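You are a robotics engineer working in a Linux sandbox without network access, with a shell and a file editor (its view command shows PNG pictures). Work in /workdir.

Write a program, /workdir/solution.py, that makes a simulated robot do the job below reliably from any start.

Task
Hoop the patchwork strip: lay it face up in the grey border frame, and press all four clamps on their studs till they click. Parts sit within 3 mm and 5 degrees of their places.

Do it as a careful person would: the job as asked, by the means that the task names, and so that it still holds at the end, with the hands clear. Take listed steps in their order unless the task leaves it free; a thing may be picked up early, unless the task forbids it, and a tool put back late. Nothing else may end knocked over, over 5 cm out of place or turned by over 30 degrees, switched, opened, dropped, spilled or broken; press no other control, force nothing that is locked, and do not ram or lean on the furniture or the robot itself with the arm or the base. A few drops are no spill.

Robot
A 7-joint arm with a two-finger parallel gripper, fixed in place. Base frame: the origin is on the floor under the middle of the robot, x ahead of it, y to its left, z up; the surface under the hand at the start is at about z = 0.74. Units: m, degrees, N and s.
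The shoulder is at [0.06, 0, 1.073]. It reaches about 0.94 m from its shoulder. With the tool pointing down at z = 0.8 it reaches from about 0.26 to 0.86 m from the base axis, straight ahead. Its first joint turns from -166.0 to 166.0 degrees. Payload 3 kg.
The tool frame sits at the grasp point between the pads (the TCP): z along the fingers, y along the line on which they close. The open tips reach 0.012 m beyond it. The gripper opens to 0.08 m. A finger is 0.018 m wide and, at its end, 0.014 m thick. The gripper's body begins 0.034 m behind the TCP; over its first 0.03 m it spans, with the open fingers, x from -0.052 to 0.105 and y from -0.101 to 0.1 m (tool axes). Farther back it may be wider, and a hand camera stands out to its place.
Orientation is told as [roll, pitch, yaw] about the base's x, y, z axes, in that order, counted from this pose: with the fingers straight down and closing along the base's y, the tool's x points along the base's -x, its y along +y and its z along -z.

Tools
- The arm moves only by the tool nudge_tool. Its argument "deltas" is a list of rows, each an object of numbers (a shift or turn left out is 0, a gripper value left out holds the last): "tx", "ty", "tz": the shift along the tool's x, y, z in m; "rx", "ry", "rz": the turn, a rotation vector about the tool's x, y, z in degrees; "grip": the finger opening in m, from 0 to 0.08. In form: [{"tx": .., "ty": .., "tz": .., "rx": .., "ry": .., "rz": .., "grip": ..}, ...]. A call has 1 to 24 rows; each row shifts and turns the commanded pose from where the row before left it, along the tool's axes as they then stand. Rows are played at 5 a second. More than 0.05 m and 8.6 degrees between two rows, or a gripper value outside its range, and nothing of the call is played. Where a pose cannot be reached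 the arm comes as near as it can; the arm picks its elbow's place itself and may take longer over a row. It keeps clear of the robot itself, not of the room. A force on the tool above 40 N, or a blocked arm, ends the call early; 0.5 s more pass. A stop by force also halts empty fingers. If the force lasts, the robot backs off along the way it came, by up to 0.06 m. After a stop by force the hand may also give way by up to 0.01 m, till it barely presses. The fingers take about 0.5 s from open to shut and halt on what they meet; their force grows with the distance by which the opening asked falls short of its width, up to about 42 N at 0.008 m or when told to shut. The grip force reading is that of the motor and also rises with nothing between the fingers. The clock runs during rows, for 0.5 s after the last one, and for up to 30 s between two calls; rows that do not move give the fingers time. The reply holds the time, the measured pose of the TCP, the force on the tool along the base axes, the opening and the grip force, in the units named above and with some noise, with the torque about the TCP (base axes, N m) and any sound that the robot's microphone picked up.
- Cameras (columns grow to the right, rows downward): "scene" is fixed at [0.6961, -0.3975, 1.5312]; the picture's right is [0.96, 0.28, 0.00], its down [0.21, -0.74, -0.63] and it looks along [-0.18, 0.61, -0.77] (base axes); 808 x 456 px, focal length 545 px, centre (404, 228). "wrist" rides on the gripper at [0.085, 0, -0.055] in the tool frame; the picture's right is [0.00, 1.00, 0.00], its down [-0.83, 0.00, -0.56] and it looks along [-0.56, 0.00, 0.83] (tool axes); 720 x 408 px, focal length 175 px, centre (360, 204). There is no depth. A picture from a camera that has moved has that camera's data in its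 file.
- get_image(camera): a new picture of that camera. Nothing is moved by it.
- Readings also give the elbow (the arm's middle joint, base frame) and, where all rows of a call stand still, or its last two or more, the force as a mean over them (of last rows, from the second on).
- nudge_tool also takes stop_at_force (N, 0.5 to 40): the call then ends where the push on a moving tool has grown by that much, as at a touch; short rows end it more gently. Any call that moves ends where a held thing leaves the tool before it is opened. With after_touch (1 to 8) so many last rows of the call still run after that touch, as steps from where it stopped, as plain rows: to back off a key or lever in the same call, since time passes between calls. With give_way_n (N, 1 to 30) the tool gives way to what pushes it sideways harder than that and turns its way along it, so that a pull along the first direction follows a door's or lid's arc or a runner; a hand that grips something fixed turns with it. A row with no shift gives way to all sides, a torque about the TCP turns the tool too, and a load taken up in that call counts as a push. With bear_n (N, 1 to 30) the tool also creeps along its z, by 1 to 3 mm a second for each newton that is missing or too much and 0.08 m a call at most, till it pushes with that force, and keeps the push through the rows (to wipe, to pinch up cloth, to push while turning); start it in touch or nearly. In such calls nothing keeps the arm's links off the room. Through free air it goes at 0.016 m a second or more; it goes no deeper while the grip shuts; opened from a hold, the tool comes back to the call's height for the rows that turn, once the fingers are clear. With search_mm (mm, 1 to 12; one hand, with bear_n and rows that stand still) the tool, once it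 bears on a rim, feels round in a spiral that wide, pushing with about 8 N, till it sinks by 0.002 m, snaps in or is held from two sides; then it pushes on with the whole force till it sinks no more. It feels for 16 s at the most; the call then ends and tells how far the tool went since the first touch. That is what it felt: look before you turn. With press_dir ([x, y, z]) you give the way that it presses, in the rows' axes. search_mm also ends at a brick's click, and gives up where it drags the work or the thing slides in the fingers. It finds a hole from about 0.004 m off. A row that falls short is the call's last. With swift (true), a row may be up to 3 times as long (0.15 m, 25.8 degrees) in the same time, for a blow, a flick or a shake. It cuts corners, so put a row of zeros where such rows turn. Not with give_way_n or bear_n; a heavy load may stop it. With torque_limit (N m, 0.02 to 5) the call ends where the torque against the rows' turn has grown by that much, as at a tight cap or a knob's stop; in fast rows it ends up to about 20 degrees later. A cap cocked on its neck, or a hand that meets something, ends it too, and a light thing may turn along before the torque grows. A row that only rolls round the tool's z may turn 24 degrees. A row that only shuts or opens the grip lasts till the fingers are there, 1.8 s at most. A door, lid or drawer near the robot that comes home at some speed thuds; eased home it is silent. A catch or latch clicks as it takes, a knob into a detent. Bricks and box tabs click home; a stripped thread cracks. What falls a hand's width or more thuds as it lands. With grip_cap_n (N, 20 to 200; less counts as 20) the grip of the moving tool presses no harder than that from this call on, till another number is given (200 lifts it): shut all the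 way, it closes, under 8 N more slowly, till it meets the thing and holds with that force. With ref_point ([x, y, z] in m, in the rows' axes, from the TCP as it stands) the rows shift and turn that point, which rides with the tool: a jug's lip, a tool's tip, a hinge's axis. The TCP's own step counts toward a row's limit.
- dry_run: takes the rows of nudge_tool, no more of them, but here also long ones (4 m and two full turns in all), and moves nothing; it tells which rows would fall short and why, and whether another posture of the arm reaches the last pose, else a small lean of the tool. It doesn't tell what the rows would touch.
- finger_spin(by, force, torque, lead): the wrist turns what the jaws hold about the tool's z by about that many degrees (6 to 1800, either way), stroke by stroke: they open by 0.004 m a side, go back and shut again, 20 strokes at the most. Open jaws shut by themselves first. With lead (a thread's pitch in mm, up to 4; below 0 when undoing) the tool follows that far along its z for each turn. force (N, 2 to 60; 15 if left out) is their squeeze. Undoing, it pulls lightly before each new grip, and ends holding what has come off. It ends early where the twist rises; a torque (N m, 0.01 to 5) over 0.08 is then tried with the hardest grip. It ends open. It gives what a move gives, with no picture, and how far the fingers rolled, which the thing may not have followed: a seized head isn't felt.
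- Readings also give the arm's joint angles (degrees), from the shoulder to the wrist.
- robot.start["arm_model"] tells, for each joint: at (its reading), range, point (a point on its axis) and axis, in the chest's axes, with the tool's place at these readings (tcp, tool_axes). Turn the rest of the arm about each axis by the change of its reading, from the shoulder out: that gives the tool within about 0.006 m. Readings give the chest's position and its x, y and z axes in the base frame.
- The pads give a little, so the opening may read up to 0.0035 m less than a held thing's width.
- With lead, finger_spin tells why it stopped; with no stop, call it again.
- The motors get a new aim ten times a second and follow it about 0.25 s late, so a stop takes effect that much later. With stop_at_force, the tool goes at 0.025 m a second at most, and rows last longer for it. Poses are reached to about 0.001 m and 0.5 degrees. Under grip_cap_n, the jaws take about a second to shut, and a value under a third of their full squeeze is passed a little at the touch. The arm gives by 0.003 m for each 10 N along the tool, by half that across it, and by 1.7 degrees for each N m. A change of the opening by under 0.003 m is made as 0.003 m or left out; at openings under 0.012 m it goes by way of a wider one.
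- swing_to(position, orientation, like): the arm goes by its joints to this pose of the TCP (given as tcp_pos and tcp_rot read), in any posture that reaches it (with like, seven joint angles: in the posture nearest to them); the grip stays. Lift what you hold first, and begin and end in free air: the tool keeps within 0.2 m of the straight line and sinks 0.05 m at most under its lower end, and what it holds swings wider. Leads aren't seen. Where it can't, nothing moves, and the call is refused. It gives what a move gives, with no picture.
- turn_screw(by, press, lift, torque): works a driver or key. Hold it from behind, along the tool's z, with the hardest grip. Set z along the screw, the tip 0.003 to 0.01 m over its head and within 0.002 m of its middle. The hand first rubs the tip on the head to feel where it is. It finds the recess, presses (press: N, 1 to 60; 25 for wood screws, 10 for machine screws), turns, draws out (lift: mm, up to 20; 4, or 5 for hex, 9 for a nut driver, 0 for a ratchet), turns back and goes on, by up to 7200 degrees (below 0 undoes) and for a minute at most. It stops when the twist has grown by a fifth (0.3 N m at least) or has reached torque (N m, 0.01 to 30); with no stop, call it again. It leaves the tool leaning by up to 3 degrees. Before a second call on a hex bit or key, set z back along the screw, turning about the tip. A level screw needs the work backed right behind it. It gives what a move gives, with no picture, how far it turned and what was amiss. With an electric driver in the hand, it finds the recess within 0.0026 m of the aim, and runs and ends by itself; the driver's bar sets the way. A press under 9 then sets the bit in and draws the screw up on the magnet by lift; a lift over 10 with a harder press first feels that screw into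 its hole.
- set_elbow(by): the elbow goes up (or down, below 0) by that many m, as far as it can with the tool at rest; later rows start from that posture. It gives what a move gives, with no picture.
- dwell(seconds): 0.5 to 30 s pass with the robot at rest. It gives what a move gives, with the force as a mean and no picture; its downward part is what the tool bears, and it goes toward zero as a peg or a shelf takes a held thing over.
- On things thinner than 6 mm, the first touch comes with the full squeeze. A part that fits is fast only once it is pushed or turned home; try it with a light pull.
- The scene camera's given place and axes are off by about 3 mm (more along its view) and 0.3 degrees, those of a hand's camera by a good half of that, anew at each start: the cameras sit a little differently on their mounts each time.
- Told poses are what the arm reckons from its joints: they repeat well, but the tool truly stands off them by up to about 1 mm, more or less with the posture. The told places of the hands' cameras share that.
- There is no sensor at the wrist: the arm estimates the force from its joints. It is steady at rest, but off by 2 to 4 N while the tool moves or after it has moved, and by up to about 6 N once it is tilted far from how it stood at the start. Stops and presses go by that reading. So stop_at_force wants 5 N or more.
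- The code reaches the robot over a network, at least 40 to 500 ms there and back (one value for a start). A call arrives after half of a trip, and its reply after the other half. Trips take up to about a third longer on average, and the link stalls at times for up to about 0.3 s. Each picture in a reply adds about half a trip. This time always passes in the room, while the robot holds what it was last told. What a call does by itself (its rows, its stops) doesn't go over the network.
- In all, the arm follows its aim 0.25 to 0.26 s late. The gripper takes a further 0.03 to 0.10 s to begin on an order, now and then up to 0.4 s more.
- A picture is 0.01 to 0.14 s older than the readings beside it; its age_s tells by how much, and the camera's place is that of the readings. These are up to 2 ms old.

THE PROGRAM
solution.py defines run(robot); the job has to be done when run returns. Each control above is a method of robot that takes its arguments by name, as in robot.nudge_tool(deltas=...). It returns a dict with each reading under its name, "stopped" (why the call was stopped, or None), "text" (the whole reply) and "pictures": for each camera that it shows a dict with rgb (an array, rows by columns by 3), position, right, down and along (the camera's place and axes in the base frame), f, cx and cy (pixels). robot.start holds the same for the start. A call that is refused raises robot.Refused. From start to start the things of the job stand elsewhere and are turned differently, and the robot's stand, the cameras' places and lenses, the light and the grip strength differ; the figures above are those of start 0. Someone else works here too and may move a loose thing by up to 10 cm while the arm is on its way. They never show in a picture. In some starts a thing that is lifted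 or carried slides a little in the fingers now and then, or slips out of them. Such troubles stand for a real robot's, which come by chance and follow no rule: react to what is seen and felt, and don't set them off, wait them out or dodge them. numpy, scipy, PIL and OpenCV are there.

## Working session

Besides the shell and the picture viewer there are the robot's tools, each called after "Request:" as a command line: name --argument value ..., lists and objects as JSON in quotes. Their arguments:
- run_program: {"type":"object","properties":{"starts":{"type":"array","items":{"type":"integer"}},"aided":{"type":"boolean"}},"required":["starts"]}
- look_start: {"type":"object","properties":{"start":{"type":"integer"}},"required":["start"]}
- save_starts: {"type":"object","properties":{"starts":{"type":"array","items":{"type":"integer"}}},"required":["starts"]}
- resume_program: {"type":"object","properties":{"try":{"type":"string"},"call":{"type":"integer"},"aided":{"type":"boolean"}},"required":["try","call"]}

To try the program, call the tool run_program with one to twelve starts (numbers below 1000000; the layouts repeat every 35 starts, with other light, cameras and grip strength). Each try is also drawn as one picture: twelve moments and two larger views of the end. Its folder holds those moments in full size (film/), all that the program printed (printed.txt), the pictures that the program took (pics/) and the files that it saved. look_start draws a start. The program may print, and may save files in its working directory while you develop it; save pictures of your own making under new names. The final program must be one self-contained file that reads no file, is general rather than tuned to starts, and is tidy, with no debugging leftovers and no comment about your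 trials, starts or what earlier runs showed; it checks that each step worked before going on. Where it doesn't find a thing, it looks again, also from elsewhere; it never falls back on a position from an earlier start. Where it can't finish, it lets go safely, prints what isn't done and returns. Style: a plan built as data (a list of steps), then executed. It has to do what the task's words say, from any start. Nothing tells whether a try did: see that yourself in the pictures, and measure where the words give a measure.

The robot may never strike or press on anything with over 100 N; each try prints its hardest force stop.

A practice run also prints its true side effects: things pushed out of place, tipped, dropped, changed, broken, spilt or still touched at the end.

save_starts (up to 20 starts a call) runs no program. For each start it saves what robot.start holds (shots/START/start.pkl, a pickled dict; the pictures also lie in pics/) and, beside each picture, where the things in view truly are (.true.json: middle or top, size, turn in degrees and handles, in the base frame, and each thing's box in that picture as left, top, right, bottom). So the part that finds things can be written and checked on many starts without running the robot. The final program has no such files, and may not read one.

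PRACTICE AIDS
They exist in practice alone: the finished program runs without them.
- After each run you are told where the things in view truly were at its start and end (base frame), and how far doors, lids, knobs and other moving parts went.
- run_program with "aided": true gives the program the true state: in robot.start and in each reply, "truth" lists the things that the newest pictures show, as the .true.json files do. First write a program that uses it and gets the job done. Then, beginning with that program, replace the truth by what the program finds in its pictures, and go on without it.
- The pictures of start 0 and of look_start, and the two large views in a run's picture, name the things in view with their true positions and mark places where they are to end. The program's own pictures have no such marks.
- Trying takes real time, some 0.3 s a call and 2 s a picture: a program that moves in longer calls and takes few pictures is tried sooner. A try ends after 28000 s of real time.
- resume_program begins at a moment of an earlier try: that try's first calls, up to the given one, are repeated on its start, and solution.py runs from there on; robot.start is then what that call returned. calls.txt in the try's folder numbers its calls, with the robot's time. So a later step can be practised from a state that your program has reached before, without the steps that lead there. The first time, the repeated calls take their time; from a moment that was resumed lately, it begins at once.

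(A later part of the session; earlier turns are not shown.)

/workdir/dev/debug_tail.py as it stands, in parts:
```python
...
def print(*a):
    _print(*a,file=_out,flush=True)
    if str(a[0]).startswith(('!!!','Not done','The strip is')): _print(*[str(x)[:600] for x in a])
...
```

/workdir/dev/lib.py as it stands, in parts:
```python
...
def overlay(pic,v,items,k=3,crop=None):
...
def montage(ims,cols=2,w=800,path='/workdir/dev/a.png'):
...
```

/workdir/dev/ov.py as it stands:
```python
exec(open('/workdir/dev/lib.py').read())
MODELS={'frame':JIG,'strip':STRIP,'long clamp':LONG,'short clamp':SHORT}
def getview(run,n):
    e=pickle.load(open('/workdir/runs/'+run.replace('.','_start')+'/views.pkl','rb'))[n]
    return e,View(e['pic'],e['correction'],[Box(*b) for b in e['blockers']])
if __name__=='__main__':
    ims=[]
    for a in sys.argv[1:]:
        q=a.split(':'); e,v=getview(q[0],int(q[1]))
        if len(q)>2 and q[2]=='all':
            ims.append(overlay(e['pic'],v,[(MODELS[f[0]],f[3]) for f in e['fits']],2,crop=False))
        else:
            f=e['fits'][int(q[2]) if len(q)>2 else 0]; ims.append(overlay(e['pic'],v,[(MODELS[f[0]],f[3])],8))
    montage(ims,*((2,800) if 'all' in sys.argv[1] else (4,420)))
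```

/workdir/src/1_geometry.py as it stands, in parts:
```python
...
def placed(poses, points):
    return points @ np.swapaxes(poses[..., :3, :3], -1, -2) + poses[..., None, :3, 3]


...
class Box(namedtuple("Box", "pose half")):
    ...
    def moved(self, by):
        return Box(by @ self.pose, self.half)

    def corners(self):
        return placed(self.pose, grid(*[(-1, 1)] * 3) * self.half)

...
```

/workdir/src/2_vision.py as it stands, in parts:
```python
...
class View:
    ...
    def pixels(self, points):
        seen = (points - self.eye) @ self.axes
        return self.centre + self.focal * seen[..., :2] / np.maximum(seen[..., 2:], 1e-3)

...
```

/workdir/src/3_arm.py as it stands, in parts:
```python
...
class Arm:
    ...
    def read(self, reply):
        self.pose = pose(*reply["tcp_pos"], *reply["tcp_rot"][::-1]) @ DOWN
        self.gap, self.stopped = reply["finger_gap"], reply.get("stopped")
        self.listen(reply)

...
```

Request:
run_program --starts '[37,38,40,41,43,44,45,47,48,49,50,51]'

```text
start 37: the program ran to its end; ended at 191 s after 106 calls; force stops 0; side effects: none; picture: runs/013_start37/film.png
truly, at the start (base frame, m): patchwork strip middle [0.803, 0.287, 0.766], turned -90.0 degrees; long frame clamp middle [0.737, 0.49, 0.747], turned -2.0 degrees; long frame clamp middle [0.696, 0.099, 0.747], turned -116.0 degrees; short frame clamp middle [0.589, 0.523, 0.747], turned -90.0 degrees; short frame clamp middle [0.782, 0.119, 0.747], turned 122.0 degrees; border frame middle [0.663, 0.287, 0.758], turned -90.0 degrees; thumb nut middle [0.63, -0.043, 0.762], turned -90.0 degrees
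truly, at the end (base frame, m): patchwork strip middle [0.663, 0.287, 0.756], turned -90.0 degrees; long frame clamp middle [0.629, 0.287, 0.765], turned -90.0 degrees; long frame clamp middle [0.697, 0.287, 0.765], turned -90.0 degrees; short frame clamp middle [0.663, 0.201, 0.765], turned -90.0 degrees; short frame clamp middle [0.663, 0.374, 0.765], turned 90.0 degrees; border frame middle [0.663, 0.287, 0.758], turned -90.0 degrees; number ring middle [0.682, -0.043, 0.76], turned -90.0 degrees; thumb nut middle [0.63, -0.043, 0.762], turned -90.0 degrees; tension spring middle [0.734, -0.043, 0.766], turned -90.0 degrees; parts board middle [0.708, -0.043, 0.752], turned 0.0 degrees; spring cup middle [0.786, -0.043, 0.76], turned -90.0 degrees; tensioner block middle [0.698, -0.183, 0.788], turned -90.0 degrees
!!! clicks 4 pops 0 searches 1 smooth 0 aside 1 drag 0 tip-press 0
The strip is hooped.

start 38: the program ran to its end; ended at 256 s after 117 calls; force stops 0; side effects: none; picture: runs/013_start38/film.png
truly, at the start (base frame, m): patchwork strip middle [0.753, 0.087, 0.766], turned -90.0 degrees; long frame clamp middle [0.784, 0.306, 0.747], turned 167.0 degrees; long frame clamp middle [0.584, -0.108, 0.747], turned 69.0 degrees; short frame clamp middle [0.603, 0.225, 0.747], turned 93.0 degrees; short frame clamp middle [0.695, -0.099, 0.747], turned 70.0 degrees; border frame middle [0.613, 0.087, 0.758], turned -90.0 degrees
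truly, at the end (base frame, m): patchwork strip middle [0.614, 0.087, 0.756], turned -90.0 degrees; long frame clamp middle [0.58, 0.086, 0.765], turned 90.0 degrees; long frame clamp middle [0.648, 0.086, 0.765], turned 90.0 degrees; short frame clamp middle [0.614, 0.173, 0.765], turned 90.0 degrees; short frame clamp middle [0.614, 0.0, 0.765], turned 89.0 degrees; border frame middle [0.614, 0.086, 0.758], turned -90.0 degrees; number ring middle [0.632, -0.243, 0.76], turned -90.0 degrees; thumb nut middle [0.58, -0.243, 0.762], turned -90.0 degrees; tension spring middle [0.684, -0.243, 0.766], turned -90.0 degrees; parts board middle [0.658, -0.243, 0.752], turned 0.0 degrees; spring cup middle [0.736, -0.243, 0.76], turned -90.0 degrees; tensioner block middle [0.648, -0.383, 0.788], turned -90.0 degrees
!!! clicks 4 pops 0 searches 1 smooth 0 aside 2 drag 0 tip-press 0
The strip is hooped.

start 40: the program ran to its end; ended at 181 s after 98 calls; force stops 0; side effects: none; picture: runs/013_start40/film.png
truly, at the start (base frame, m): patchwork strip middle [0.753, 0.087, 0.766], turned -90.0 degrees; long frame clamp middle [0.715, -0.12, 0.747], turned 148.0 degrees; long frame clamp middle [0.497, 0.03, 0.747], turned 100.0 degrees; short frame clamp middle [0.835, 0.071, 0.747], turned 95.0 degrees; short frame clamp middle [0.812, 0.288, 0.747], turned -175.0 degrees; thumb nut middle [0.58, -0.243, 0.762], turned -90.0 degrees; number ring middle [0.632, -0.243, 0.76], turned -90.0 degrees; parts board middle [0.658, -0.243, 0.752], turned 0.0 degrees; tensioner block middle [0.648, -0.383, 0.788], turned -90.0 degrees; tension spring middle [0.684, -0.243, 0.766], turned -90.0 degrees
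truly, at the end (base frame, m): patchwork strip middle [0.613, 0.087, 0.756], turned -90.0 degrees; long frame clamp middle [0.58, 0.088, 0.765], turned 90.0 degrees; long frame clamp middle [0.648, 0.088, 0.765], turned 90.0 degrees; short frame clamp middle [0.614, 0.175, 0.765], turned 90.0 degrees; short frame clamp middle [0.614, 0.002, 0.765], turned 90.0 degrees; border frame middle [0.614, 0.088, 0.758], turned -90.0 degrees; number ring middle [0.632, -0.243, 0.76], turned -90.0 degrees; thumb nut middle [0.58, -0.243, 0.762], turned -90.0 degrees; tension spring middle [0.684, -0.243, 0.766], turned -90.0 degrees; parts board middle [0.658, -0.243, 0.752], turned 0.0 degrees; spring cup middle [0.736, -0.243, 0.76], turned -90.0 degrees; tensioner block middle [0.648, -0.383, 0.788], turned -90.0 degrees
!!! clicks 4 pops 0 searches 1 smooth 1 aside 0 drag 0 tip-press 0
The strip is hooped.

start 41: the program ran to its end; ended at 281 s after 138 calls; force stops 0; side effects: none; picture: runs/013_start41/film.png
truly, at the start (base frame, m): patchwork strip middle [0.753, 0.287, 0.766], turned -90.0 degrees; long frame clamp middle [0.73, 0.479, 0.747], turned 132.0 degrees; long frame clamp middle [0.643, 0.063, 0.747], turned 154.0 degrees; short frame clamp middle [0.463, 0.377, 0.747], turned 113.0 degrees; short frame clamp middle [0.848, 0.106, 0.747], turned -142.0 degrees
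truly, at the end (base frame, m): patchwork strip middle [0.614, 0.288, 0.756], turned -90.0 degrees; long frame clamp middle [0.579, 0.288, 0.765], turned 90.0 degrees; long frame clamp middle [0.647, 0.288, 0.765], turned 90.0 degrees; short frame clamp middle [0.614, 0.374, 0.765], turned 90.0 degrees; short frame clamp middle [0.613, 0.201, 0.765], turned -92.0 degrees; border frame middle [0.613, 0.288, 0.758], turned -90.0 degrees; number ring middle [0.632, -0.043, 0.76], turned -90.0 degrees; thumb nut middle [0.58, -0.043, 0.762], turned -90.0 degrees; tension spring middle [0.684, -0.043, 0.766], turned -90.0 degrees; parts board middle [0.658, -0.043, 0.752], turned 0.0 degrees; spring cup middle [0.736, -0.043, 0.76], turned -90.0 degrees; tensioner block middle [0.648, -0.183, 0.788], turned -90.0 degrees
!!!!! 215.8 the short clamp is not where it was
!!!!! 221.3 the short clamp is not where it was
!!!!! 226.5 the short clamp is not where it was
!!!!! 233.1 the short clamp is not where it was
!!!!! 239.4 the short clamp is not where it was
!!! clicks 4 pops 0 searches 0 smooth 1 aside 1 drag 0 tip-press 1
The strip is hooped.

start 43: the program ran to its end; ended at 172 s after 98 calls; force stops 0; side effects: none; picture: runs/013_start43/film.png
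truly, at the start (base frame, m): patchwork strip middle [0.753, 0.287, 0.766], turned -90.0 degrees; long frame clamp middle [0.512, 0.453, 0.747], turned -156.0 degrees; long frame clamp middle [0.523, 0.109, 0.747], turned 8.0 degrees; short frame clamp middle [0.504, 0.198, 0.747], turned 39.0 degrees; short frame clamp middle [0.625, 0.077, 0.747], turned 170.0 degrees; thumb nut middle [0.58, -0.043, 0.762], turned -90.0 degrees; number ring middle [0.632, -0.043, 0.76], turned -90.0 degrees; tensioner block middle [0.648, -0.183, 0.788], turned -90.0 degrees; parts board middle [0.658, -0.043, 0.752], turned 0.0 degrees; tension spring middle [0.684, -0.043, 0.766], turned -90.0 degrees; scrap tray middle [0.598, -0.333, 0.749], turned -90.0 degrees; spring cup middle [0.736, -0.043, 0.76], turned -90.0 degrees
truly, at the end (base frame, m): patchwork strip middle [0.613, 0.287, 0.756], turned -90.0 degrees; long frame clamp middle [0.647, 0.286, 0.765], turned -90.0 degrees; long frame clamp middle [0.579, 0.286, 0.765], turned 90.0 degrees; short frame clamp middle [0.613, 0.373, 0.765], turned 89.0 degrees; short frame clamp middle [0.613, 0.2, 0.765], turned -89.0 degrees; border frame middle [0.613, 0.286, 0.758], turned -90.0 degrees; number ring middle [0.632, -0.043, 0.76], turned -90.0 degrees; thumb nut middle [0.58, -0.043, 0.762], turned -90.0 degrees; tension spring middle [0.684, -0.043, 0.766], turned -90.0 degrees; parts board middle [0.658, -0.043, 0.752], turned 0.0 degrees; spring cup middle [0.736, -0.043, 0.76], turned -90.0 degrees; tensioner block middle [0.648, -0.183, 0.788], turned -90.0 degrees
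!!! clicks 4 pops 0 searches 1 smooth 0 aside 0 drag 0 tip-press 1
The strip is hooped.

start 44: the program ran to its end; ended at 198 s after 106 calls; force stops 0; side effects: none; picture: runs/013_start44/film.png
truly, at the start (base frame, m): patchwork strip middle [0.753, 0.187, 0.766], turned -90.0 degrees; long frame clamp middle [0.877, 0.11, 0.747], turned -59.0 degrees; long frame clamp middle [0.647, -0.028, 0.747], turned 81.0 degrees; short frame clamp middle [0.503, 0.285, 0.747], turned -127.0 degrees; short frame clamp middle [0.596, 0.427, 0.747], turned 130.0 degrees
truly, at the end (base frame, m): patchwork strip middle [0.613, 0.187, 0.756], turned -90.0 degrees; long frame clamp middle [0.579, 0.187, 0.765], turned -90.0 degrees; long frame clamp middle [0.647, 0.187, 0.765], turned 90.0 degrees; short frame clamp middle [0.614, 0.274, 0.765], turned -90.0 degrees; short frame clamp middle [0.613, 0.101, 0.765], turned 90.0 degrees; border frame middle [0.613, 0.187, 0.758], turned -90.0 degrees; number ring middle [0.632, -0.143, 0.76], turned -90.0 degrees; thumb nut middle [0.58, -0.143, 0.762], turned -90.0 degrees; tension spring middle [0.684, -0.143, 0.766], turned -90.0 degrees; parts board middle [0.658, -0.143, 0.752], turned 0.0 degrees; spring cup middle [0.736, -0.143, 0.76], turned -90.0 degrees; tensioner block middle [0.648, -0.283, 0.788], turned -90.0 degrees
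!!! clicks 4 pops 0 searches 1 smooth 0 aside 1 drag 0 tip-press 0
The strip is hooped.

start 45: the program ran to its end; ended at 206 s after 107 calls; force stops 0; side effects: none; picture: runs/013_start45/film.png
truly, at the start (base frame, m): patchwork strip middle [0.753, 0.187, 0.766], turned -90.0 degrees; long frame clamp middle [0.694, 0.345, 0.747], turned -2.0 degrees; long frame clamp middle [0.875, 0.122, 0.747], turned 177.0 degrees; short frame clamp middle [0.675, 0.431, 0.747], turned 82.0 degrees; short frame clamp middle [0.653, 0.04, 0.747], turned 128.0 degrees; border frame middle [0.613, 0.187, 0.758], turned -90.0 degrees
truly, at the end (base frame, m): patchwork strip middle [0.614, 0.188, 0.756], turned -90.0 degrees; long frame clamp middle [0.648, 0.188, 0.765], turned -90.0 degrees; long frame clamp middle [0.58, 0.188, 0.765], turned -90.0 degrees; short frame clamp middle [0.613, 0.101, 0.765], turned 89.0 degrees; short frame clamp middle [0.614, 0.274, 0.765], turned 90.0 degrees; border frame middle [0.614, 0.188, 0.758], turned -90.0 degrees; number ring middle [0.632, -0.143, 0.76], turned -90.0 degrees; thumb nut middle [0.58, -0.143, 0.762], turned -90.0 degrees; tension spring middle [0.684, -0.143, 0.766], turned -90.0 degrees; parts board middle [0.658, -0.143, 0.752], turned 0.0 degrees; spring cup middle [0.736, -0.143, 0.76], turned -90.0 degrees; tensioner block middle [0.648, -0.283, 0.788], turned -90.0 degrees
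!!! clicks 4 pops 0 searches 0 smooth 0 aside 1 drag 0 tip-press 0
The strip is hooped.

start 47: the program ran to its end; ended at 198 s after 102 calls; force stops 0; side effects: none; picture: runs/013_start47/film.png
truly, at the start (base frame, m): patchwork strip middle [0.753, 0.387, 0.766], turned -90.0 degrees; long frame clamp middle [0.67, 0.633, 0.747], turned 23.0 degrees; long frame clamp middle [0.505, 0.196, 0.747], turned -108.0 degrees; short frame clamp middle [0.521, 0.535, 0.747], turned -132.0 degrees; short frame clamp middle [0.625, 0.181, 0.747], turned 110.0 degrees; thumb nut middle [0.58, 0.057, 0.762], turned -90.0 degrees; number ring middle [0.632, 0.057, 0.76], turned -90.0 degrees; parts board middle [0.658, 0.057, 0.752], turned 0.0 degrees; tension spring middle [0.684, 0.057, 0.766], turned -90.0 degrees; spring cup middle [0.736, 0.057, 0.76], turned -90.0 degrees; border frame middle [0.613, 0.387, 0.758], turned -90.0 degrees; tensioner block middle [0.648, -0.083, 0.788], turned -90.0 degrees; rusty disc middle [0.758, -0.093, 0.742], turned -90.0 degrees
truly, at the end (base frame, m): patchwork strip middle [0.613, 0.388, 0.756], turned -90.0 degrees; long frame clamp middle [0.579, 0.387, 0.765], turned -90.0 degrees; long frame clamp middle [0.647, 0.387, 0.765], turned -90.0 degrees; short frame clamp middle [0.614, 0.474, 0.765], turned -90.0 degrees; short frame clamp middle [0.613, 0.301, 0.765], turned 91.0 degrees; border frame middle [0.613, 0.387, 0.758], turned -90.0 degrees; number ring middle [0.632, 0.057, 0.76], turned -90.0 degrees; thumb nut middle [0.58, 0.057, 0.762], turned -90.0 degrees; tension spring middle [0.684, 0.057, 0.766], turned -90.0 degrees; parts board middle [0.658, 0.057, 0.752],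 turned 0.0 degrees; spring cup middle [0.736, 0.057, 0.76], turned -90.0 degrees; tensioner block middle [0.648, -0.083, 0.788], turned -90.0 degrees
!!! clicks 4 pops 0 searches 1 smooth 0 aside 1 drag 0 tip-press 0
The strip is hooped.

start 48: the program ran to its end; ended at 238 s after 123 calls; force stops 1, the hardest at 40 N; side effects: none; picture: runs/013_start48/film.png
truly, at the start (base frame, m): patchwork strip middle [0.803, 0.287, 0.766], turned -90.0 degrees; long frame clamp middle [0.511, 0.381, 0.747], turned -85.0 degrees; long frame clamp middle [0.586, 0.097, 0.747], turned 28.0 degrees; short frame clamp middle [0.554, 0.198, 0.747], turned -143.0 degrees; short frame clamp middle [0.745, 0.101, 0.747], turned -13.0 degrees; thumb nut middle [0.63, -0.043, 0.762], turned -90.0 degrees; number ring middle [0.682, -0.043, 0.76], turned -90.0 degrees; parts board middle [0.708, -0.043, 0.752], turned 0.0 degrees; tension spring middle [0.734, -0.043, 0.766], turned -90.0 degrees; tensioner block middle [0.698, -0.183, 0.788], turned -90.0 degrees; spring cup middle [0.786, -0.043, 0.76], turned -90.0 degrees; scrap tray middle [0.648, -0.333, 0.749], turned -90.0 degrees; rusty disc middle [0.808, -0.193, 0.742], turned -90.0 degrees
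truly, at the end (base frame, m): patchwork strip middle [0.663, 0.288, 0.756], turned -90.0 degrees; long frame clamp middle [0.698, 0.288, 0.765], turned -90.0 degrees; long frame clamp middle [0.63, 0.288, 0.765], turned 90.0 degrees; short frame clamp middle [0.664, 0.375, 0.765], turned -90.0 degrees; short frame clamp middle [0.664, 0.202, 0.765], turned -90.0 degrees; border frame middle [0.664, 0.288, 0.758], turned -90.0 degrees; number ring middle [0.682, -0.043, 0.76], turned -90.0 degrees; thumb nut middle [0.63, -0.043, 0.762], turned -90.0 degrees; tension spring middle [0.734, -0.043, 0.766], turned -90.0 degrees; parts board middle [0.708, -0.043, 0.752], turned 0.0 degrees; spring cup middle [0.786, -0.043, 0.76], turned -90.0 degrees; tensioner block middle [0.698, -0.183, 0.788], turned -90.0 degrees
!!!!! 86.3 the arm was stopped: stopped in row 5: the held thing left the tool; the commanded pose is now the measured one
!!! clicks 4 pops 0 searches 1 smooth 0 aside 0 drag 0 tip-press 3
The strip is hooped.

start 49: the program ran to its end; ended at 189 s after 112 calls; force stops 1, the hardest at 40 N; side effects: none; picture: runs/013_start49/film.png
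truly, at the start (base frame, m): patchwork strip middle [0.753, 0.087, 0.766], turned -90.0 degrees; long frame clamp middle [0.762, 0.338, 0.747], turned 16.0 degrees; long frame clamp middle [0.585, -0.082, 0.747], turned 178.0 degrees; short frame clamp middle [0.513, 0.187, 0.747], turned 113.0 degrees; short frame clamp middle [0.73, -0.072, 0.747], turned -116.0 degrees; border frame middle [0.613, 0.087, 0.758], turned -90.0 degrees
truly, at the end (base frame, m): patchwork strip middle [0.614, 0.086, 0.756], turned -90.0 degrees; long frame clamp middle [0.58, 0.087, 0.765], turned -90.0 degrees; long frame clamp middle [0.648, 0.087, 0.765], turned -90.0 degrees; short frame clamp middle [0.614, 0.173, 0.765], turned 90.0 degrees; short frame clamp middle [0.614, 0.0, 0.765], turned -90.0 degrees; border frame middle [0.614, 0.087, 0.758], turned -90.0 degrees; number ring middle [0.632, -0.243, 0.76], turned -90.0 degrees; thumb nut middle [0.58, -0.243, 0.762], turned -90.0 degrees; tension spring middle [0.684, -0.243, 0.766], turned -90.0 degrees; parts board middle [0.658, -0.243, 0.752], turned 0.0 degrees; spring cup middle [0.736, -0.243, 0.76], turned -90.0 degrees; tensioner block middle [0.648, -0.383, 0.788], turned -90.0 degrees
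!!!!! 158.7 the fingers did not close on the short clamp
!!! clicks 4 pops 0 searches 0 smooth 0 aside 1 drag 0 tip-press 0
The strip is hooped.

start 50: the program ran to its end; ended at 291 s after 166 calls; force stops 0; side effects: none; picture: runs/013_start50/film.png
truly, at the start (base frame, m): patchwork strip middle [0.803, 0.237, 0.766], turned -90.0 degrees; long frame clamp middle [0.659, 0.419, 0.747], turned -40.0 degrees; long frame clamp middle [0.622, 0.022, 0.747], turned 111.0 degrees; short frame clamp middle [0.514, 0.356, 0.747], turned 61.0 degrees; short frame clamp middle [0.857, 0.038, 0.747], turned 51.0 degrees; thumb nut middle [0.63, -0.093, 0.762], turned -90.0 degrees; number ring middle [0.682, -0.093, 0.76], turned -90.0 degrees; tensioner block middle [0.698, -0.233, 0.788], turned -90.0 degrees; scrap tray middle [0.648, -0.383, 0.749], turned -90.0 degrees; parts board middle [0.708, -0.093, 0.752], turned 0.0 degrees; tension spring middle [0.734, -0.093, 0.766], turned -90.0 degrees; spring cup middle [0.786, -0.093, 0.76], turned -90.0 degrees; rusty disc middle [0.808, -0.243, 0.742], turned -90.0 degrees; spare disc holder middle [0.768, -0.373, 0.752], turned -90.0 degrees
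truly, at the end (base frame, m): patchwork strip middle [0.664, 0.238, 0.756], turned -90.0 degrees; long frame clamp middle [0.698, 0.238, 0.765], turned -90.0 degrees; long frame clamp middle [0.63, 0.238, 0.765], turned 90.0 degrees; short frame clamp middle [0.663, 0.324, 0.765], turned 90.0 degrees; short frame clamp middle [0.665, 0.038, 0.747], turned 90.0 degrees; number ring middle [0.682, -0.093, 0.76], turned -90.0 degrees; thumb nut middle [0.63, -0.093, 0.762], turned -90.0 degrees; tension spring middle [0.734, -0.093, 0.766], turned -90.0 degrees; parts board middle [0.708, -0.093, 0.752], turned 0.0 degrees; spring cup middle [0.786, -0.093, 0.76], turned -90.0 degrees; border frame middle [0.664, 0.238, 0.758], turned -90.0 degrees; tensioner block middle [0.698, -0.233, 0.788], turned -90.0 degrees; rusty disc middle [0.808, -0.243, 0.742], turned -90.0 degrees; tensioner leaflet middle [0.969, -0.233, 0.873], turned -90.0 degrees; scrap tray middle [0.648, -0.383, 0.749], turned -90.0 degrees
!!!!! 163.2 the short clamp is not in the fingers as it should be
!!!!! 185.9 the short clamp is not in the fingers as it should be
!!!!! 208.3 the short clamp is not in the fingers as it should be
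!!!!! 230.7 the short clamp is not in the fingers as it should be
!!!!! 254.7 the short clamp is not in the fingers as it should be
!!!!! 277.9 the short clamp is not in the fingers as it should be
!!! clicks 3 pops 0 searches 0 smooth 0 aside 7 drag 0 tip-press 0
Not done: press on the right short clamp

start 51: the program ran to its end; ended at 202 s after 113 calls; force stops 0; side effects: none; picture: runs/013_start51/film.png
truly, at the start (base frame, m): patchwork strip middle [0.753, 0.287, 0.766], turned -90.0 degrees; long frame clamp middle [0.573, 0.526, 0.747], turned 97.0 degrees; long frame clamp middle [0.374, 0.167, 0.747], turned -33.0 degrees; short frame clamp middle [0.706, 0.492, 0.747], turned 69.0 degrees; short frame clamp middle [0.792, 0.081, 0.747], turned 52.0 degrees; thumb nut middle [0.58, -0.043, 0.762], turned -90.0 degrees; number ring middle [0.632, -0.043, 0.76], turned -90.0 degrees; parts board middle [0.658, -0.043, 0.752], turned 0.0 degrees; tension spring middle [0.684, -0.043, 0.766], turned -90.0 degrees; tensioner block middle [0.648, -0.183, 0.788], turned -90.0 degrees; spring cup middle [0.736, -0.043, 0.76], turned -90.0 degrees; scrap tray middle [0.598, -0.333, 0.749], turned -90.0 degrees
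truly, at the end (base frame, m): patchwork strip middle [0.614, 0.289, 0.756], turned -90.0 degrees; long frame clamp middle [0.648, 0.288, 0.765], turned 90.0 degrees; long frame clamp middle [0.58, 0.288, 0.765], turned -90.0 degrees; short frame clamp middle [0.613, 0.374, 0.765], turned 90.0 degrees; short frame clamp middle [0.614, 0.201, 0.765], turned 90.0 degrees; border frame middle [0.614, 0.288, 0.758], turned -90.0 degrees; number ring middle [0.632, -0.043, 0.76], turned -90.0 degrees; thumb nut middle [0.58, -0.043, 0.762], turned -90.0 degrees; tension spring middle [0.684, -0.043, 0.766], turned -90.0 degrees; parts board middle [0.658, -0.043, 0.752], turned 0.0 degrees; spring cup middle [0.736, -0.043, 0.76], turned -90.0 degrees; tensioner block middle [0.648, -0.183, 0.788], turned -90.0 degrees
!!! clicks 4 pops 0 searches 0 smooth 0 aside 1 drag 0 tip-press 1
The strip is hooped.
```

```bash
cd /workdir && n=$(grep -n '!!!!!' runs/013_start50/log.txt | head -1 | cut -d: -f1); sed -n "$((n-12)),$((n+36))p" runs/013_start50/log.txt | cut -c1-200; grep measure_held runs/013_start50/log.txt | cut -c1-160
```

```text
   pic22 search short clamp 0.93(782.8,41.7,747.0) y-44.6 t0.0 0.58(723.5,-179.5,747.0) y-81.9 t0.0 0.47(684.0,-179.6,747.0) y166.6 t0.0
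   pic22 search short clamp 0.93(782.9,41.7,747.0) y-44.8 t0.0 0.46(769.0,42.6,747.0) y48.8 t0.0 0.46(781.5,55.6,747.0) y44.7 t0.0
   pic22 approach/measure/examine/judged short clamp (783.3,41.2,746.8) y-44.3 t0.0 sup 1.00 moved [0.7, -0.1, -0.2, -0.0, 0.0, 0.5]
   grasp c0.0 room5.8 off0 z3.0 lean0 sl0 w22/34 stretch 0.646
152.6 approach/travel/move/follow n3  [0.7833, 0.0416, 0.8105] [0.1, -0.2, -44.3] e[0.0, 0.4, 0.7]/0.3 F[-0.4, -0.2, 0.7] g0.034/0.0 
157.6 bring/pick/lower/follow n22 [8] [0.7832, 0.0418, 0.7552] [0.1, -0.2, -44.4] e[-0.1, 0.6, 0.4]/0.3 F[-0.1, 0.8, 1.6] g0.034/0.1 
158.8 clamp/bring/pick/grip n2 [200] [0.7834, 0.0414, 0.7555] [0.0, 0.2, -44.0] e[0.1, 0.2, 0.7]/0.3 F[-0.1, 1.1, 3.9] g0.021/39.5 
160.7 pick/rise/move/follow n6  [0.783, 0.0414, 0.794] [0.0, 0.1, -44.0] e[-0.3, 0.2, 0.2]/0.3 F[0.3, 0.5, 1.5] g0.021/40.0 
   pic23 clamp/bring/pick/measure_held short clamp (784.2,41.1,784.8) y-44.2 t0.9 sup 0.86 moved [1.0, 0.6, -0.5, -0.0, 1.0, -0.2]
163.2 line_up/travel/move/follow n8  [0.6625, 0.1506, 0.7941] [0.2, -0.9, 0.7] e[-0.4, -0.2, -0.1]/0.2 F[0.2, -0.5, 1.1] g0.021/39.9 
   pic24 clamp/bring/line_up/measure_held short clamp (664.6,151.0,784.6) y0.6 t1.3 sup 0.60 moved [1.0, 0.4, -0.4, -0.0, -1.2, -0.1]
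   pic24 clamp/bring/line_up/measure_held short clamp (664.7,151.1,784.6) y0.6 t1.6 sup 0.61 moved [1.0, 0.4, -0.4, -0.1, -1.5, -0.1]
!!!!! 163.2 the short clamp is not in the fingers as it should be
press on the right short clamp: the short clamp is not in the fingers as it should be
164.8 recover/rise/move/follow n3  [0.6626, 0.1505, 0.7941] [0.1, -0.9, 0.7] e[-0.3, -0.3, -0.1]/0.2 F[0.1, -0.6, 1.2] g0.021/40.1 
166.6 set_aside/travel/move/follow n5  [0.6625, 0.0383, 0.7941] [0.2, -0.9, 0.7] e[-0.1, 0.0, -0.1]/0.2 F[1.6, 1.2, 0.5] g0.021/40.0 
170.3 recover/set_aside/lower/follow n17 [6] [0.6629, 0.0381, 0.7563] [0.2, -0.8, 0.7] e[0.3, -0.2, 3.1]/0.2 F[-0.1, -1.1, 1.8] g0.021/40.2 TOUCH15
171.5 recover/set_aside/release/grip n2 [200] [0.6629, 0.0381, 0.7562] [0.2, -0.8, 0.7] e[0.3, -0.2, -0.1]/0.2 F[0.0, -1.1, 1.2] g0.03/0.1 
173.7 release/rise/move/follow n7  [0.6621, 0.0385, 0.8012] [0.2, -0.8, 0.7] e[-0.5, 0.2, -0.1]/0.2 F[-0.3, -1.1, -0.7] g0.03/0.2 
   grasp c0.0 room6.0 off0 z3.0 lean0 sl0 w22/34 stretch 0.529
175.0 approach/travel/move/follow n3  [0.6631, 0.0382, 0.8103] [0.0, -0.2, 0.7] e[-0.6, -0.7, 0.3]/0.3 F[-1.3, -1.4, 0.0] g0.03/0.0 
176.0 clamp/approach/grip n2 [200] [0.6631, 0.0382, 0.8103] [0.0, -0.2, 0.7] e[-0.6, -0.7, 0.3]/0.3 F[-1.2, -1.1, 0.1] g0.034/0.1 
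   pic25 search short clamp 0.92(663.5,38.1,747.0) y177.3 t0.0 0.63(654.9,197.3,747.0) y33.4 t0.0 0.55(663.9,200.3,747.0) y-133.0 t0.0
   pic25 search short clamp 0.92(663.2,38.0,747.0) y177.3 t0.0 0.69(651.5,38.5,747.0) y-2.7 t0.0 0.46(654.2,29.7,747.0) y-86.9 t0.0
   pic25 approach/measure/examine/judged short clamp (663.7,38.8,746.8) y-179.7 t0.0 sup 1.00 moved [-0.5, -0.8, -0.2, 0.0, 0.0, 3.0]
   pic25 approach/measure/examine/judged short clamp (663.4,38.8,747.1) y0.3 t0.1 sup 1.00 moved [12.0, 0.9, 0.1, -0.0, 0.1, 3.0]
   grasp c0.0 room5.8 off0 z3.0 lean0 sl0 w22/34 stretch 0.529
177.9 approach/travel/move/follow n3  [0.6631, 0.0383, 0.8103] [0.0, -0.2, 0.7] e[-0.6, -0.5, 0.5]/0.4 F[-1.2, -1.4, -0.1] g0.034/0.1 
182.9 bring/pick/lower/follow n22 [8] [0.6638, 0.039, 0.7547] [0.1, -0.2, 0.7] e[0.1, 0.2, -0.1]/0.4 F[1.2, 1.5, 2.9] g0.034/0.0 
184.1 clamp/bring/pick/grip n2 [200] [0.6638, 0.039, 0.7547] [0.1, -0.2, 0.7] e[0.1, 0.2, -0.1]/0.4 F[1.1, 1.5, 2.9] g0.021/40.1 
185.9 pick/rise/move/follow n6  [0.6636, 0.0392, 0.7924] [0.0, -0.2, 0.7] e[-0.1, 0.4, -0.5]/0.4 F[0.0, -0.6, 0.0] g0.021/40.0 
   pic26 clamp/bring/pick/measure_held short clamp (663.6,39.6,784.5) y-179.4 t0.1 sup 0.67 moved [-0.1, -0.4, -0.0, 0.1, 0.1, -0.1]
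   pic26 clamp/bring/pick/measure_held short clamp (663.6,39.7,784.5) y-179.3 t0.4 sup 0.64 moved [-0.1, -0.5, 0.0, 0.3, 0.3, 0.0]
!!!!! 185.9 the short clamp is not in the fingers as it should be
press on the right short clamp: the short clamp is not in the fingers as it should be
187.7 recover/rise/move/follow n3  [0.6636, 0.0392, 0.7924] [0.0, -0.2, 0.7] e[-0.1, 0.4, -0.5]/0.4 F[0.2, -0.8, 0.0] g0.021/39.7 
189.1 set_aside/travel/move/follow n3  [0.6636, 0.0391, 0.7924] [0.0, -0.2, 0.7] e[-0.2, 0.2, -0.5]/0.3 F[0.1, -0.8, 0.0] g0.021/40.3 
192.9 recover/set_aside/lower/follow n17 [6] [0.6639, 0.0392, 0.7547] [0.1, -0.2, 0.7] e[0.1, 0.3, 2.8]/0.3 F[0.8, -0.6, 2.0] g0.021/39.9 TOUCH16
194.1 recover/set_aside/release/grip n2 [200] [0.6639, 0.0392, 0.7547] [0.1, -0.2, 0.7] e[0.1, 0.3, 0.0]/0.3 F[0.9, -0.5, 1.7] g0.03/0.2 
196.1 release/rise/move/follow n7  [0.6636, 0.0386, 0.7997] [0.0, -0.2, 0.7] e[-0.2, -0.3, -0.0]/0.3 F[0.4, 0.3, 0.2] g0.03/0.1 
   grasp c0.0 room6.0 off0 z3.0 lean0 sl0 w22/34 stretch 0.529
197.4 approach/travel/move/follow n3  [0.6635, 0.0388, 0.8103] [0.0, -0.2, 0.7] e[-0.2, -0.1, 0.3]/0.3 F[1.2, 0.9, -0.5] g0.03/0.0 
198.4 clamp/approach/grip n2 [200] [0.6635, 0.0387, 0.8102] [0.0, -0.2, 0.7] e[-0.2, -0.2, 0.2]/0.3 F[1.1, 0.9, -0.4] g0.034/0.0 
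   pic27 search short clamp 0.92(663.4,39.1,747.0) y-179.1 t0.0 0.63(656.1,200.2,747.0) y23.9 t0.0 0.54(669.1,204.1,747.0) y-174.7 t0.0
   pic27 search short clamp 0.92(663.3,39.1,747.0) y1.0 t0.0 0.46(652.6,47.6,747.0) y-90.7 t0.0 0.46(651.9,30.3,747.0) y-86.4 t0.0
   pic27 approach/measure/examine/judged short clamp (663.6,39.7,746.8) y0.6 t0.0 sup 1.00 moved [0.3, 0.5, -0.2, -0.0, -0.0, -0.3]
   grasp c0.0 room5.8 off0 z3.0 lean0 sl0 w22/34 stretch 0.529
200.2 approach/travel/move/follow n3  [0.664, 0.0397, 0.8098] [0.0, -0.2, 0.7] e[0.4, 0.0, -0.0]/0.2 F[0.3, 0.2, 0.3] g0.034/0.1 
205.3 bring/pick/lower/follow n22 [8] [0.6639, 0.0401, 0.7542] [0.1, -0.2, 0.7] e[0.3, 0.4, -0.6]/0.2 F[0.4, 0.5, 1.7] g0.034/0.1 
   pic5 lay/bring/pick/measure_held strip (802.8,238.6,779.2) y-89.7 t0.1 sup 1.00 moved [0.2, 0.1, -0.2, -0.1, 0.0, 0.1]
   pic6 lay/bring/line_up/measure_held strip (661.9,239.1,779.3) y-89.6 t0.1 sup 1.00 moved [0.1, -0.1, 0.1, -0.0, -0.0, 0.1]
   pic9 clamp/bring/pick/measure_held long clamp (658.3,420.0,785.6) y140.8 t0.7 sup 0.89 moved [-0.1, -0.0, 0.5, 0.0, -0.7, 0.0]
   pic10 clamp/bring/line_up/measure_held long clamp (696.1,239.2,784.5) y90.6 t0.4 sup 1.00 moved [0.3, 0.2, 0.0, -0.2, 0.1, -0.1]
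   pic13 clamp/bring/pick/measure_held long clamp (621.9,24.8,786.3) y-68.2 t0.7 sup 0.89 moved [-0.2, 0.3, 0.6, -0.1, 0.5, 0.0]
   pic14 clamp/bring/line_up/measure_held long clamp (627.1,237.4,784.4) y-89.3 t0.3 sup 0.97 moved [0.0, -0.1, -0.4, 0.0, -0.2, -0.1]
   pic17 clamp/bring/pick/measure_held short clamp (512.2,358.0,785.1) y151.2 t0.3 sup 0.95 moved [0.8, -0.1, -0.0, 0.0, -0.4, -0.0]
   pic18 clamp/bring/line_up/measure_held short clamp (661.8,325.6,784.8) y-179.2 t0.3 sup 0.72 moved [-0.6, -0.3, 0.6, 0.0, 0.1, 0.1]
   pic18 clamp/bring/line_up/measure_held short clamp (661.9,325.7,784.9) y-179.3 t0.4 sup 0.72 moved [-0.8, -0.4, 0.7, -0.1, 0.2, -0.0]
   pic21 clamp/bring/pick/measure_held short clamp (859.1,38.7,783.8) y141.1 t0.2 sup 0.91 moved [-2.3, -0.3, -0.7, 0.1, -0.1, -0.1]
   pic23 clamp/bring/pick/measure_held short clamp (784.2,41.1,784.8) y-44.2 t0.9 sup 0.86 moved [1.0, 0.6, -0.5, -0.0, 1.0, -0.2]
   pic24 clamp/bring/line_up/measure_held short clamp (664.6,151.0,784.6) y0.6 t1.3 sup 0.60 moved [1.0, 0.4, -0.4, -0.0, -1.2, -0.1]
   pic24 clamp/bring/line_up/measure_held short clamp (664.7,151.1,784.6) y0.6 t1.6 sup 0.61 moved [1.0, 0.4, -0.4, -0.1, -1.5, -0.1]
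   pic26 clamp/bring/pick/measure_held short clamp (663.6,39.6,784.5) y-179.4 t0.1 sup 0.67 moved [-0.1, -0.4, -0.0, 0.1, 0.1, -0.1]
   pic26 clamp/bring/pick/measure_held short clamp (663.6,39.7,784.5) y-179.3 t0.4 sup 0.64 moved [-0.1, -0.5, 0.0, 0.3, 0.3, 0.0]
   pic28 clamp/bring/pick/measure_held short clamp (663.4,40.3,784.3) y0.6 t0.6 sup 0.64 moved [0.6, 0.5, -0.3, -0.1, -0.6, -0.1]
   pic28 clamp/bring/pick/measure_held short clamp (663.5,40.4,784.3) y0.8 t0.8 sup 0.64 moved [0.7, 0.6, -0.4, -0.2, -0.7, 0.1]
   pic30 clamp/bring/pick/measure_held short clamp (664.5,41.1,785.1) y-179.5 t0.3 sup 0.67 moved [-0.3, -0.6, -0.1, 0.1, 0.3, -0.2]
   pic30 clamp/bring/pick/measure_held short clamp (664.6,41.2,785.0) y-179.3 t0.4 sup 0.67 moved [-0.4, -0.7, -0.2, 0.3, 0.3, -0.0]
   pic32 clamp/bring/pick/measure_held short clamp (665.4,40.5,784.7) y-179.5 t0.6 sup 0.64 moved [-0.7, -0.6, -0.3, 0.1, 0.6, -0.2]
   pic32 clamp/bring/pick/measure_held short clamp (665.5,40.6,784.5) y-179.4 t0.6 sup 0.64 moved [-0.9, -0.7, -0.5, 0.4, 0.5, -0.1]
   pic34 clamp/bring/pick/measure_held short clamp (664.7,40.4,784.9) y-179.4 t0.8 sup 0.64 moved [-0.3, -0.4, -0.2, 0.0, 0.8, -0.1]
   pic34 clamp/bring/pick/measure_held short clamp (664.8,40.4,784.9) y-179.3 t1.2 sup 0.64 moved [-0.4, -0.4, -0.1, 0.1, 1.3, 0.0]
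```

```bash
cd /workdir && n=$(grep -n 'right short' runs/013_start41/log.txt | head -1 | cut -d: -f1); sed -n "$n,\$p" runs/013_start41/log.txt | grep -v "judged.*sup 0.[0-5]" | cut -c1-170 | head -90
```

```text
===== press on the right short clamp
   grasp c2.0 room6.0 off0 z4.6 lean-10 sl0 w22/34 stretch 0.701
214.5 approach/travel/move/follow n11  [0.8482, 0.1069, 0.8104] [0.4, -10.0, -52.0] e[-1.1, -0.2, -1.0]/0.4 F[0.8, 0.8, -0.8] g0.0301/0.0 
215.8 clamp/approach/grip n2 [200] [0.8482, 0.1071, 0.8102] [0.3, -10.0, -51.9] e[-0.9, 0.2, -1.0]/0.3 F[0.9, 1.0, -0.6] g0.0341/0.1 
   pic25 search short clamp 0.47(673.7,-123.9,747.0) y-96.8 t0.0
   pic25 search short clamp 
   pic25 search short clamp 
   pic25 search short clamp 0.51(841.7,115.5,757.0) y127.2 t0.0
   pic25 search short clamp 0.47(836.1,125.7,767.0) y-57.8 t0.0
   pic25 approach/measure/examine/judged short clamp (849.1,106.1,746.2) y127.9 t1.0 sup 0.97 moved [-4.2, 0.7, -3.4, 2.9, -14.6, -0.2]
   pic25 approach/measure/examine/judged short clamp (848.8,106.0,746.3) y-52.5 t1.3 sup 0.97 moved [4.1, 1.1, -4.3, 5.2, 15.9, 1.6]
   pic25 approach/measure/examine/judged short clamp (849.3,105.9,745.9) y-52.2 t1.9 sup 0.97 moved [4.2, -0.4, -2.7, -6.8, 16.5, 1.6]
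   pic25 search short clamp 
   pic25 search short clamp 
   pic25 search short clamp 0.51(841.7,115.5,757.0) y127.2 t0.0
   pic25 search short clamp 0.47(836.0,125.8,767.0) y-57.7 t0.0
   pic25 approach/measure/examine/judged short clamp (849.2,105.9,746.0) y-52.2 t0.8 sup 0.97 moved [3.9, -0.6, -2.9, -1.9, 14.9, -0.4]
   pic25 approach/measure/examine/judged short clamp (849.1,106.1,746.2) y-52.1 t1.0 sup 0.97 moved [4.2, -0.7, -3.4, -3.2, 14.5, -0.2]
   pic25 approach/measure/examine/judged short clamp (848.2,107.4,747.7) y-52.1 t2.4 sup 0.89 moved [5.9, -1.8, -5.8, -5.4, 15.3, 2.9]
!!!!! 215.8 the short clamp is not where it was
press on the right short clamp: the short clamp is not where it was
   pic26 search short clamp 0.86(848.6,99.5,747.0) y150.7 t0.0 0.65(624.9,251.9,747.0) y-4.7 t0.0 0.58(604.8,251.6,747.0) y5.6 t0.0
   grasp c4.8 room5.8 off6 z6.1 lean-20 sl0 w22/34 stretch 0.662
221.3 approach/travel/move/follow n6  [0.8393, 0.104, 0.8112] [0.2, -19.8, -29.4] e[-0.5, -0.5, -1.2]/0.3 F[0.4, 1.1, -1.0] g0.0341/0.0 
   pic27 search short clamp 0.48(827.7,118.3,747.0) y32.2 t0.0 0.46(838.0,119.7,747.0) y-13.2 t0.0
   pic27 search short clamp 0.48(827.7,118.2,747.0) y32.6 t0.0 0.46(837.8,119.6,747.0) y167.2 t0.0
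   pic27 search short clamp 0.48(827.7,118.3,747.0) y32.4 t0.0 0.46(837.9,119.7,747.0) y167.1 t0.0
   pic27 search short clamp 0.56(833.0,116.1,757.0) y128.1 t0.0
   pic27 search short clamp 0.56(821.0,120.2,767.0) y126.2 t0.0
   pic27 approach/measure/examine/judged short clamp (862.7,115.3,718.5) y169.6 t47.3 sup 0.79 moved [0.0, -1.1, 3.2, -14.1, -13.4, -0.4]
   pic27 approach/measure/examine/judged short clamp (863.3,114.9,717.7) y172.2 t47.4 sup 0.73 moved [0.1, -0.0, 3.8, -10.7, -13.2, -0.4]
   pic27 approach/measure/examine/judged short clamp (881.1,106.0,698.2) y35.7 t46.2 sup 0.75 moved [-1.6, -1.1, 5.1, 32.1, 1.2, -0.2]
   pic27 approach/measure/examine/judged short clamp (840.6,110.3,753.0) y129.8 t6.6 sup 0.70 moved [-6.0, 0.3, -2.2, 30.4, -4.7, 1.8]
   pic27 search short clamp 0.48(827.7,118.1,747.0) y33.0 t0.0 0.46(841.1,112.5,747.0) y-51.9 t0.0
   pic27 search short clamp 0.48(827.7,118.2,747.0) y-147.4 t0.0 0.45(841.6,112.7,747.0) y-53.9 t0.0
   pic27 search short clamp 0.56(830.7,116.6,757.0) y132.1 t0.0
   pic27 search short clamp 0.56(820.9,120.2,767.0) y124.6 t0.0
   pic27 approach/measure/examine/judged short clamp (822.3,127.1,755.8) y147.5 t47.5 sup 0.76 moved [1.3, 2.4, -1.2, 12.1, -15.0, -0.3]
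   pic27 approach/measure/examine/judged short clamp (846.3,107.8,748.5) y-51.6 t2.2 sup 0.84 moved [5.5, 0.6, -4.9, -27.5, 9.3, 2.7]
!!!!! 221.3 the short clamp is not where it was
press on the right short clamp: the short clamp is not where it was
   pic28 search short clamp 0.76(844.6,94.0,747.0) y-38.9 t0.0 0.69(859.0,91.6,747.0) y33.5 t0.0 0.64(624.9,251.8,747.0) y-4.5 t0.0
   grasp c3.8 room6.0 off-14 z4.6 lean-10 sl0 w22/34 stretch 0.679
226.5 approach/travel/move/follow n5  [0.8315, 0.1041, 0.8106] [0.3, -9.9, -39.3] e[-0.6, -0.0, -0.8]/0.5 F[0.3, 1.4, -0.4] g0.0341/0.1 
   pic29 search short clamp 0.57(676.4,-129.0,747.0) y78.1 t0.0 0.48(668.4,-120.8,747.0) y-12.4 t0.0
   pic29 search short clamp 
   pic29 search short clamp 
   pic29 search short clamp 
   pic29 search short clamp 
   pic29 approach/measure/examine/judged short clamp (860.1,112.2,713.8) y81.4 t50.4 sup 0.63 moved [4.7, -5.2, 0.8, 23.5, -11.7, 1.1]
   pic29 approach/measure/examine/judged short clamp (841.7,110.3,753.4) y129.1 t8.0 sup 0.70 moved [-6.3, 0.9, -4.2, 18.4, -10.7, 3.1]
   pic29 approach/measure/examine/judged short clamp (841.6,110.4,753.5) y129.3 t7.7 sup 0.69 moved [-6.3, 0.8, -4.3, 17.5, -11.5, 2.4]
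   pic29 search short clamp 
   pic29 search short clamp 
   pic29 search short clamp 
   pic29 search short clamp 
   pic29 approach/measure/examine/judged short clamp (827.1,127.4,753.5) y-39.6 t50.8 sup 0.69 moved [-0.2, -1.1, 0.4, -0.7, 16.1, -3.0]
   pic29 approach/measure/examine/judged short clamp (841.5,110.6,753.7) y-50.7 t7.0 sup 0.66 moved [5.8, -0.8, -3.6, -16.3, 11.7, 2.8]
!!!!! 226.5 the short clamp is not where it was
press on the right short clamp: the short clamp is not where it was
   pic30 search short clamp 0.69(856.1,92.3,747.0) y56.8 t0.0 0.65(847.1,96.6,747.0) y151.5 t0.0 0.63(625.8,249.5,747.0) y-11.3 t0.0
   grasp c9.0 room3.8 off0 z10.4 lean-20 sl-6 w42/54 stretch 0.688
231.6 approach/travel/move/follow n4  [0.853, 0.0952, 0.8155] [-5.7, -19.8, -33.4] e[-0.4, -0.4, -1.1]/0.4 F[-0.3, 2.0, -0.1] g0.0341/0.0 
233.1 clamp/approach/grip n2 [200] [0.8529, 0.0951, 0.8156] [-5.7, -19.8, -33.4] e[-0.6, -0.4, -0.7]/0.4 F[-0.6, 1.8, -0.3] g0.0542/0.1 
   pic31 search short clamp 0.48(685.9,-128.9,747.0) y-104.8 t0.0
   pic31 search short clamp 
   pic31 search short clamp 
   pic31 search short clamp 0.50(837.3,114.1,757.0) y-50.4 t0.0
   pic31 search short clamp 0.49(829.4,116.4,767.0) y128.9 t0.0
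   pic31 approach/measure/examine/judged short clamp (872.1,104.2,691.6) y-150.2 t53.0 sup 0.70 moved [0.1, 0.4, 4.9, -29.6, 0.0, -0.0]
   pic31 approach/measure/examine/judged short clamp (860.2,114.6,712.7) y-156.1 t53.2 sup 0.63 moved [-0.4, -0.2, 4.4, -27.1, 0.7, -0.0]
   pic31 approach/measure/examine/judged short clamp (847.9,107.0,747.5) y128.4 t1.0 sup 0.85 moved [-7.7, -0.8, -7.5, 10.0, -10.8, 1.6]
   pic31 approach/measure/examine/judged short clamp (847.5,107.6,748.3) y-50.8 t2.7 sup 0.68 moved [7.9, 1.1, -7.5, -8.4, 10.4, 1.9]
   pic31 search short clamp 
   pic31 search short clamp 
   pic31 search short clamp 0.50(836.5,115.0,757.0) y128.7 t0.0
   pic31 search short clamp 0.48(827.5,118.7,767.0) y-52.2 t0.0
   pic31 approach/measure/examine/judged short clamp (861.6,111.6,708.3) y-144.8 t53.1 sup 0.61 moved [-5.0, -0.8, 4.9, -26.4, 0.7, 0.8]
   pic31 approach/measure/examine/judged short clamp (848.6,106.6,746.9) y128.4 t1.0 sup 0.87 moved [-6.8, -1.0, -6.5, 9.2, -11.6, 1.5]
   pic31 approach/measure/examine/judged short clamp (845.8,107.6,749.3) y128.4 t5.5 sup 0.75 moved [-6.3, 0.2, -5.2, 15.2, -11.2, 2.3]
   pic31 approach/measure/examine/judged short clamp (843.5,108.8,751.6) y128.9 t8.7 sup 0.70 moved [-6.6, 1.0, -4.3, 19.3, -8.5, 3.0]
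   pic31 approach/measure/examine/judged short clamp (843.4,108.7,751.7) y-51.4 t10.0 sup 0.74 moved [6.2, 1.0, -3.8, -9.9, 9.1, 2.1]
!!!!! 233.1 the short clamp is not where it was
press on the right short clamp: the short clamp is not where it was
   pic32 search short clamp 0.88(847.7,100.2,747.0) y141.7 t0.0 0.69(856.0,95.9,747.0) y-138.0 t0.0 0.65(624.9,251.9,747.0) y175.3 t0.0
   grasp c2.8 room6.0 off6 z4.6 lean-10 sl0 w22/34 stretch 0.688
238.0 approach/travel/move/follow n4  [0.8408, 0.1058, 0.8111] [0.2, -10.0, -38.3] e[-0.6, 0.5, -0.3]/0.2 F[-0.3, 0.0, -0.5] g0.0542/0.0 
239.4 clamp/approach/grip n2 [200] [0.8408, 0.1059, 0.811] [0.1, -10.1, -38.3] e[-0.5, 0.6, -0.4]/0.1 F[-0.4, 0.1, -0.4] g0.0341/0.0 
   pic33 search short clamp 0.60(679.2,-128.7,747.0) y74.0 t0.0 0.45(677.2,-119.3,747.0) y-73.3 t0.0
   pic33 search short clamp 
```

```bash
cd /workdir && python - <<'E'
exec(open('dev/ov.py').read().split("if __name__")[0])
ims=[]
for run,n,i in (('013.50',24,0),('013.50',26,0),('013.50',23,0),('013.50',18,0),('013.41',25,0),('013.41',31,2)):
    e,v=getview(run,n); f=e['fits'][i]
    ims.append(overlay(e['pic'],v,[(MODELS[f[0]],f[3])],8))
    px=v.pixels(MODELS[f[0]].box.moved(f[3]).corners()); lo=(px.min(0)-15).astype(int); hi=(px.max(0)+15).astype(int)
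    ims.append(cv2.resize(e['pic']['rgb'][max(lo[1],0):hi[1],lo[0]:hi[0],::-1],None,fx=8,fy=8,interpolation=cv2.INTER_CUBIC))
    c=v.pixels(placed(f[3],np.array([[0,0,.007]])))[0].astype(int); print(run,n,e['pic']['rgb'][c[1],c[0]],v.layers['teal'][c[1],c[0]])
montage(ims,4,400)
E
```

```text
013.50 24 [ 6 16 13] 0.77900237
013.50 26 [ 7 23 21] 1.0
013.50 23 [ 8 30 30] 1.0
013.50 18 [ 6 22 19] 1.0
013.41 25 [116 155 149] 0.3329646
013.41 31 [ 94 134 128] 0.48428306
```

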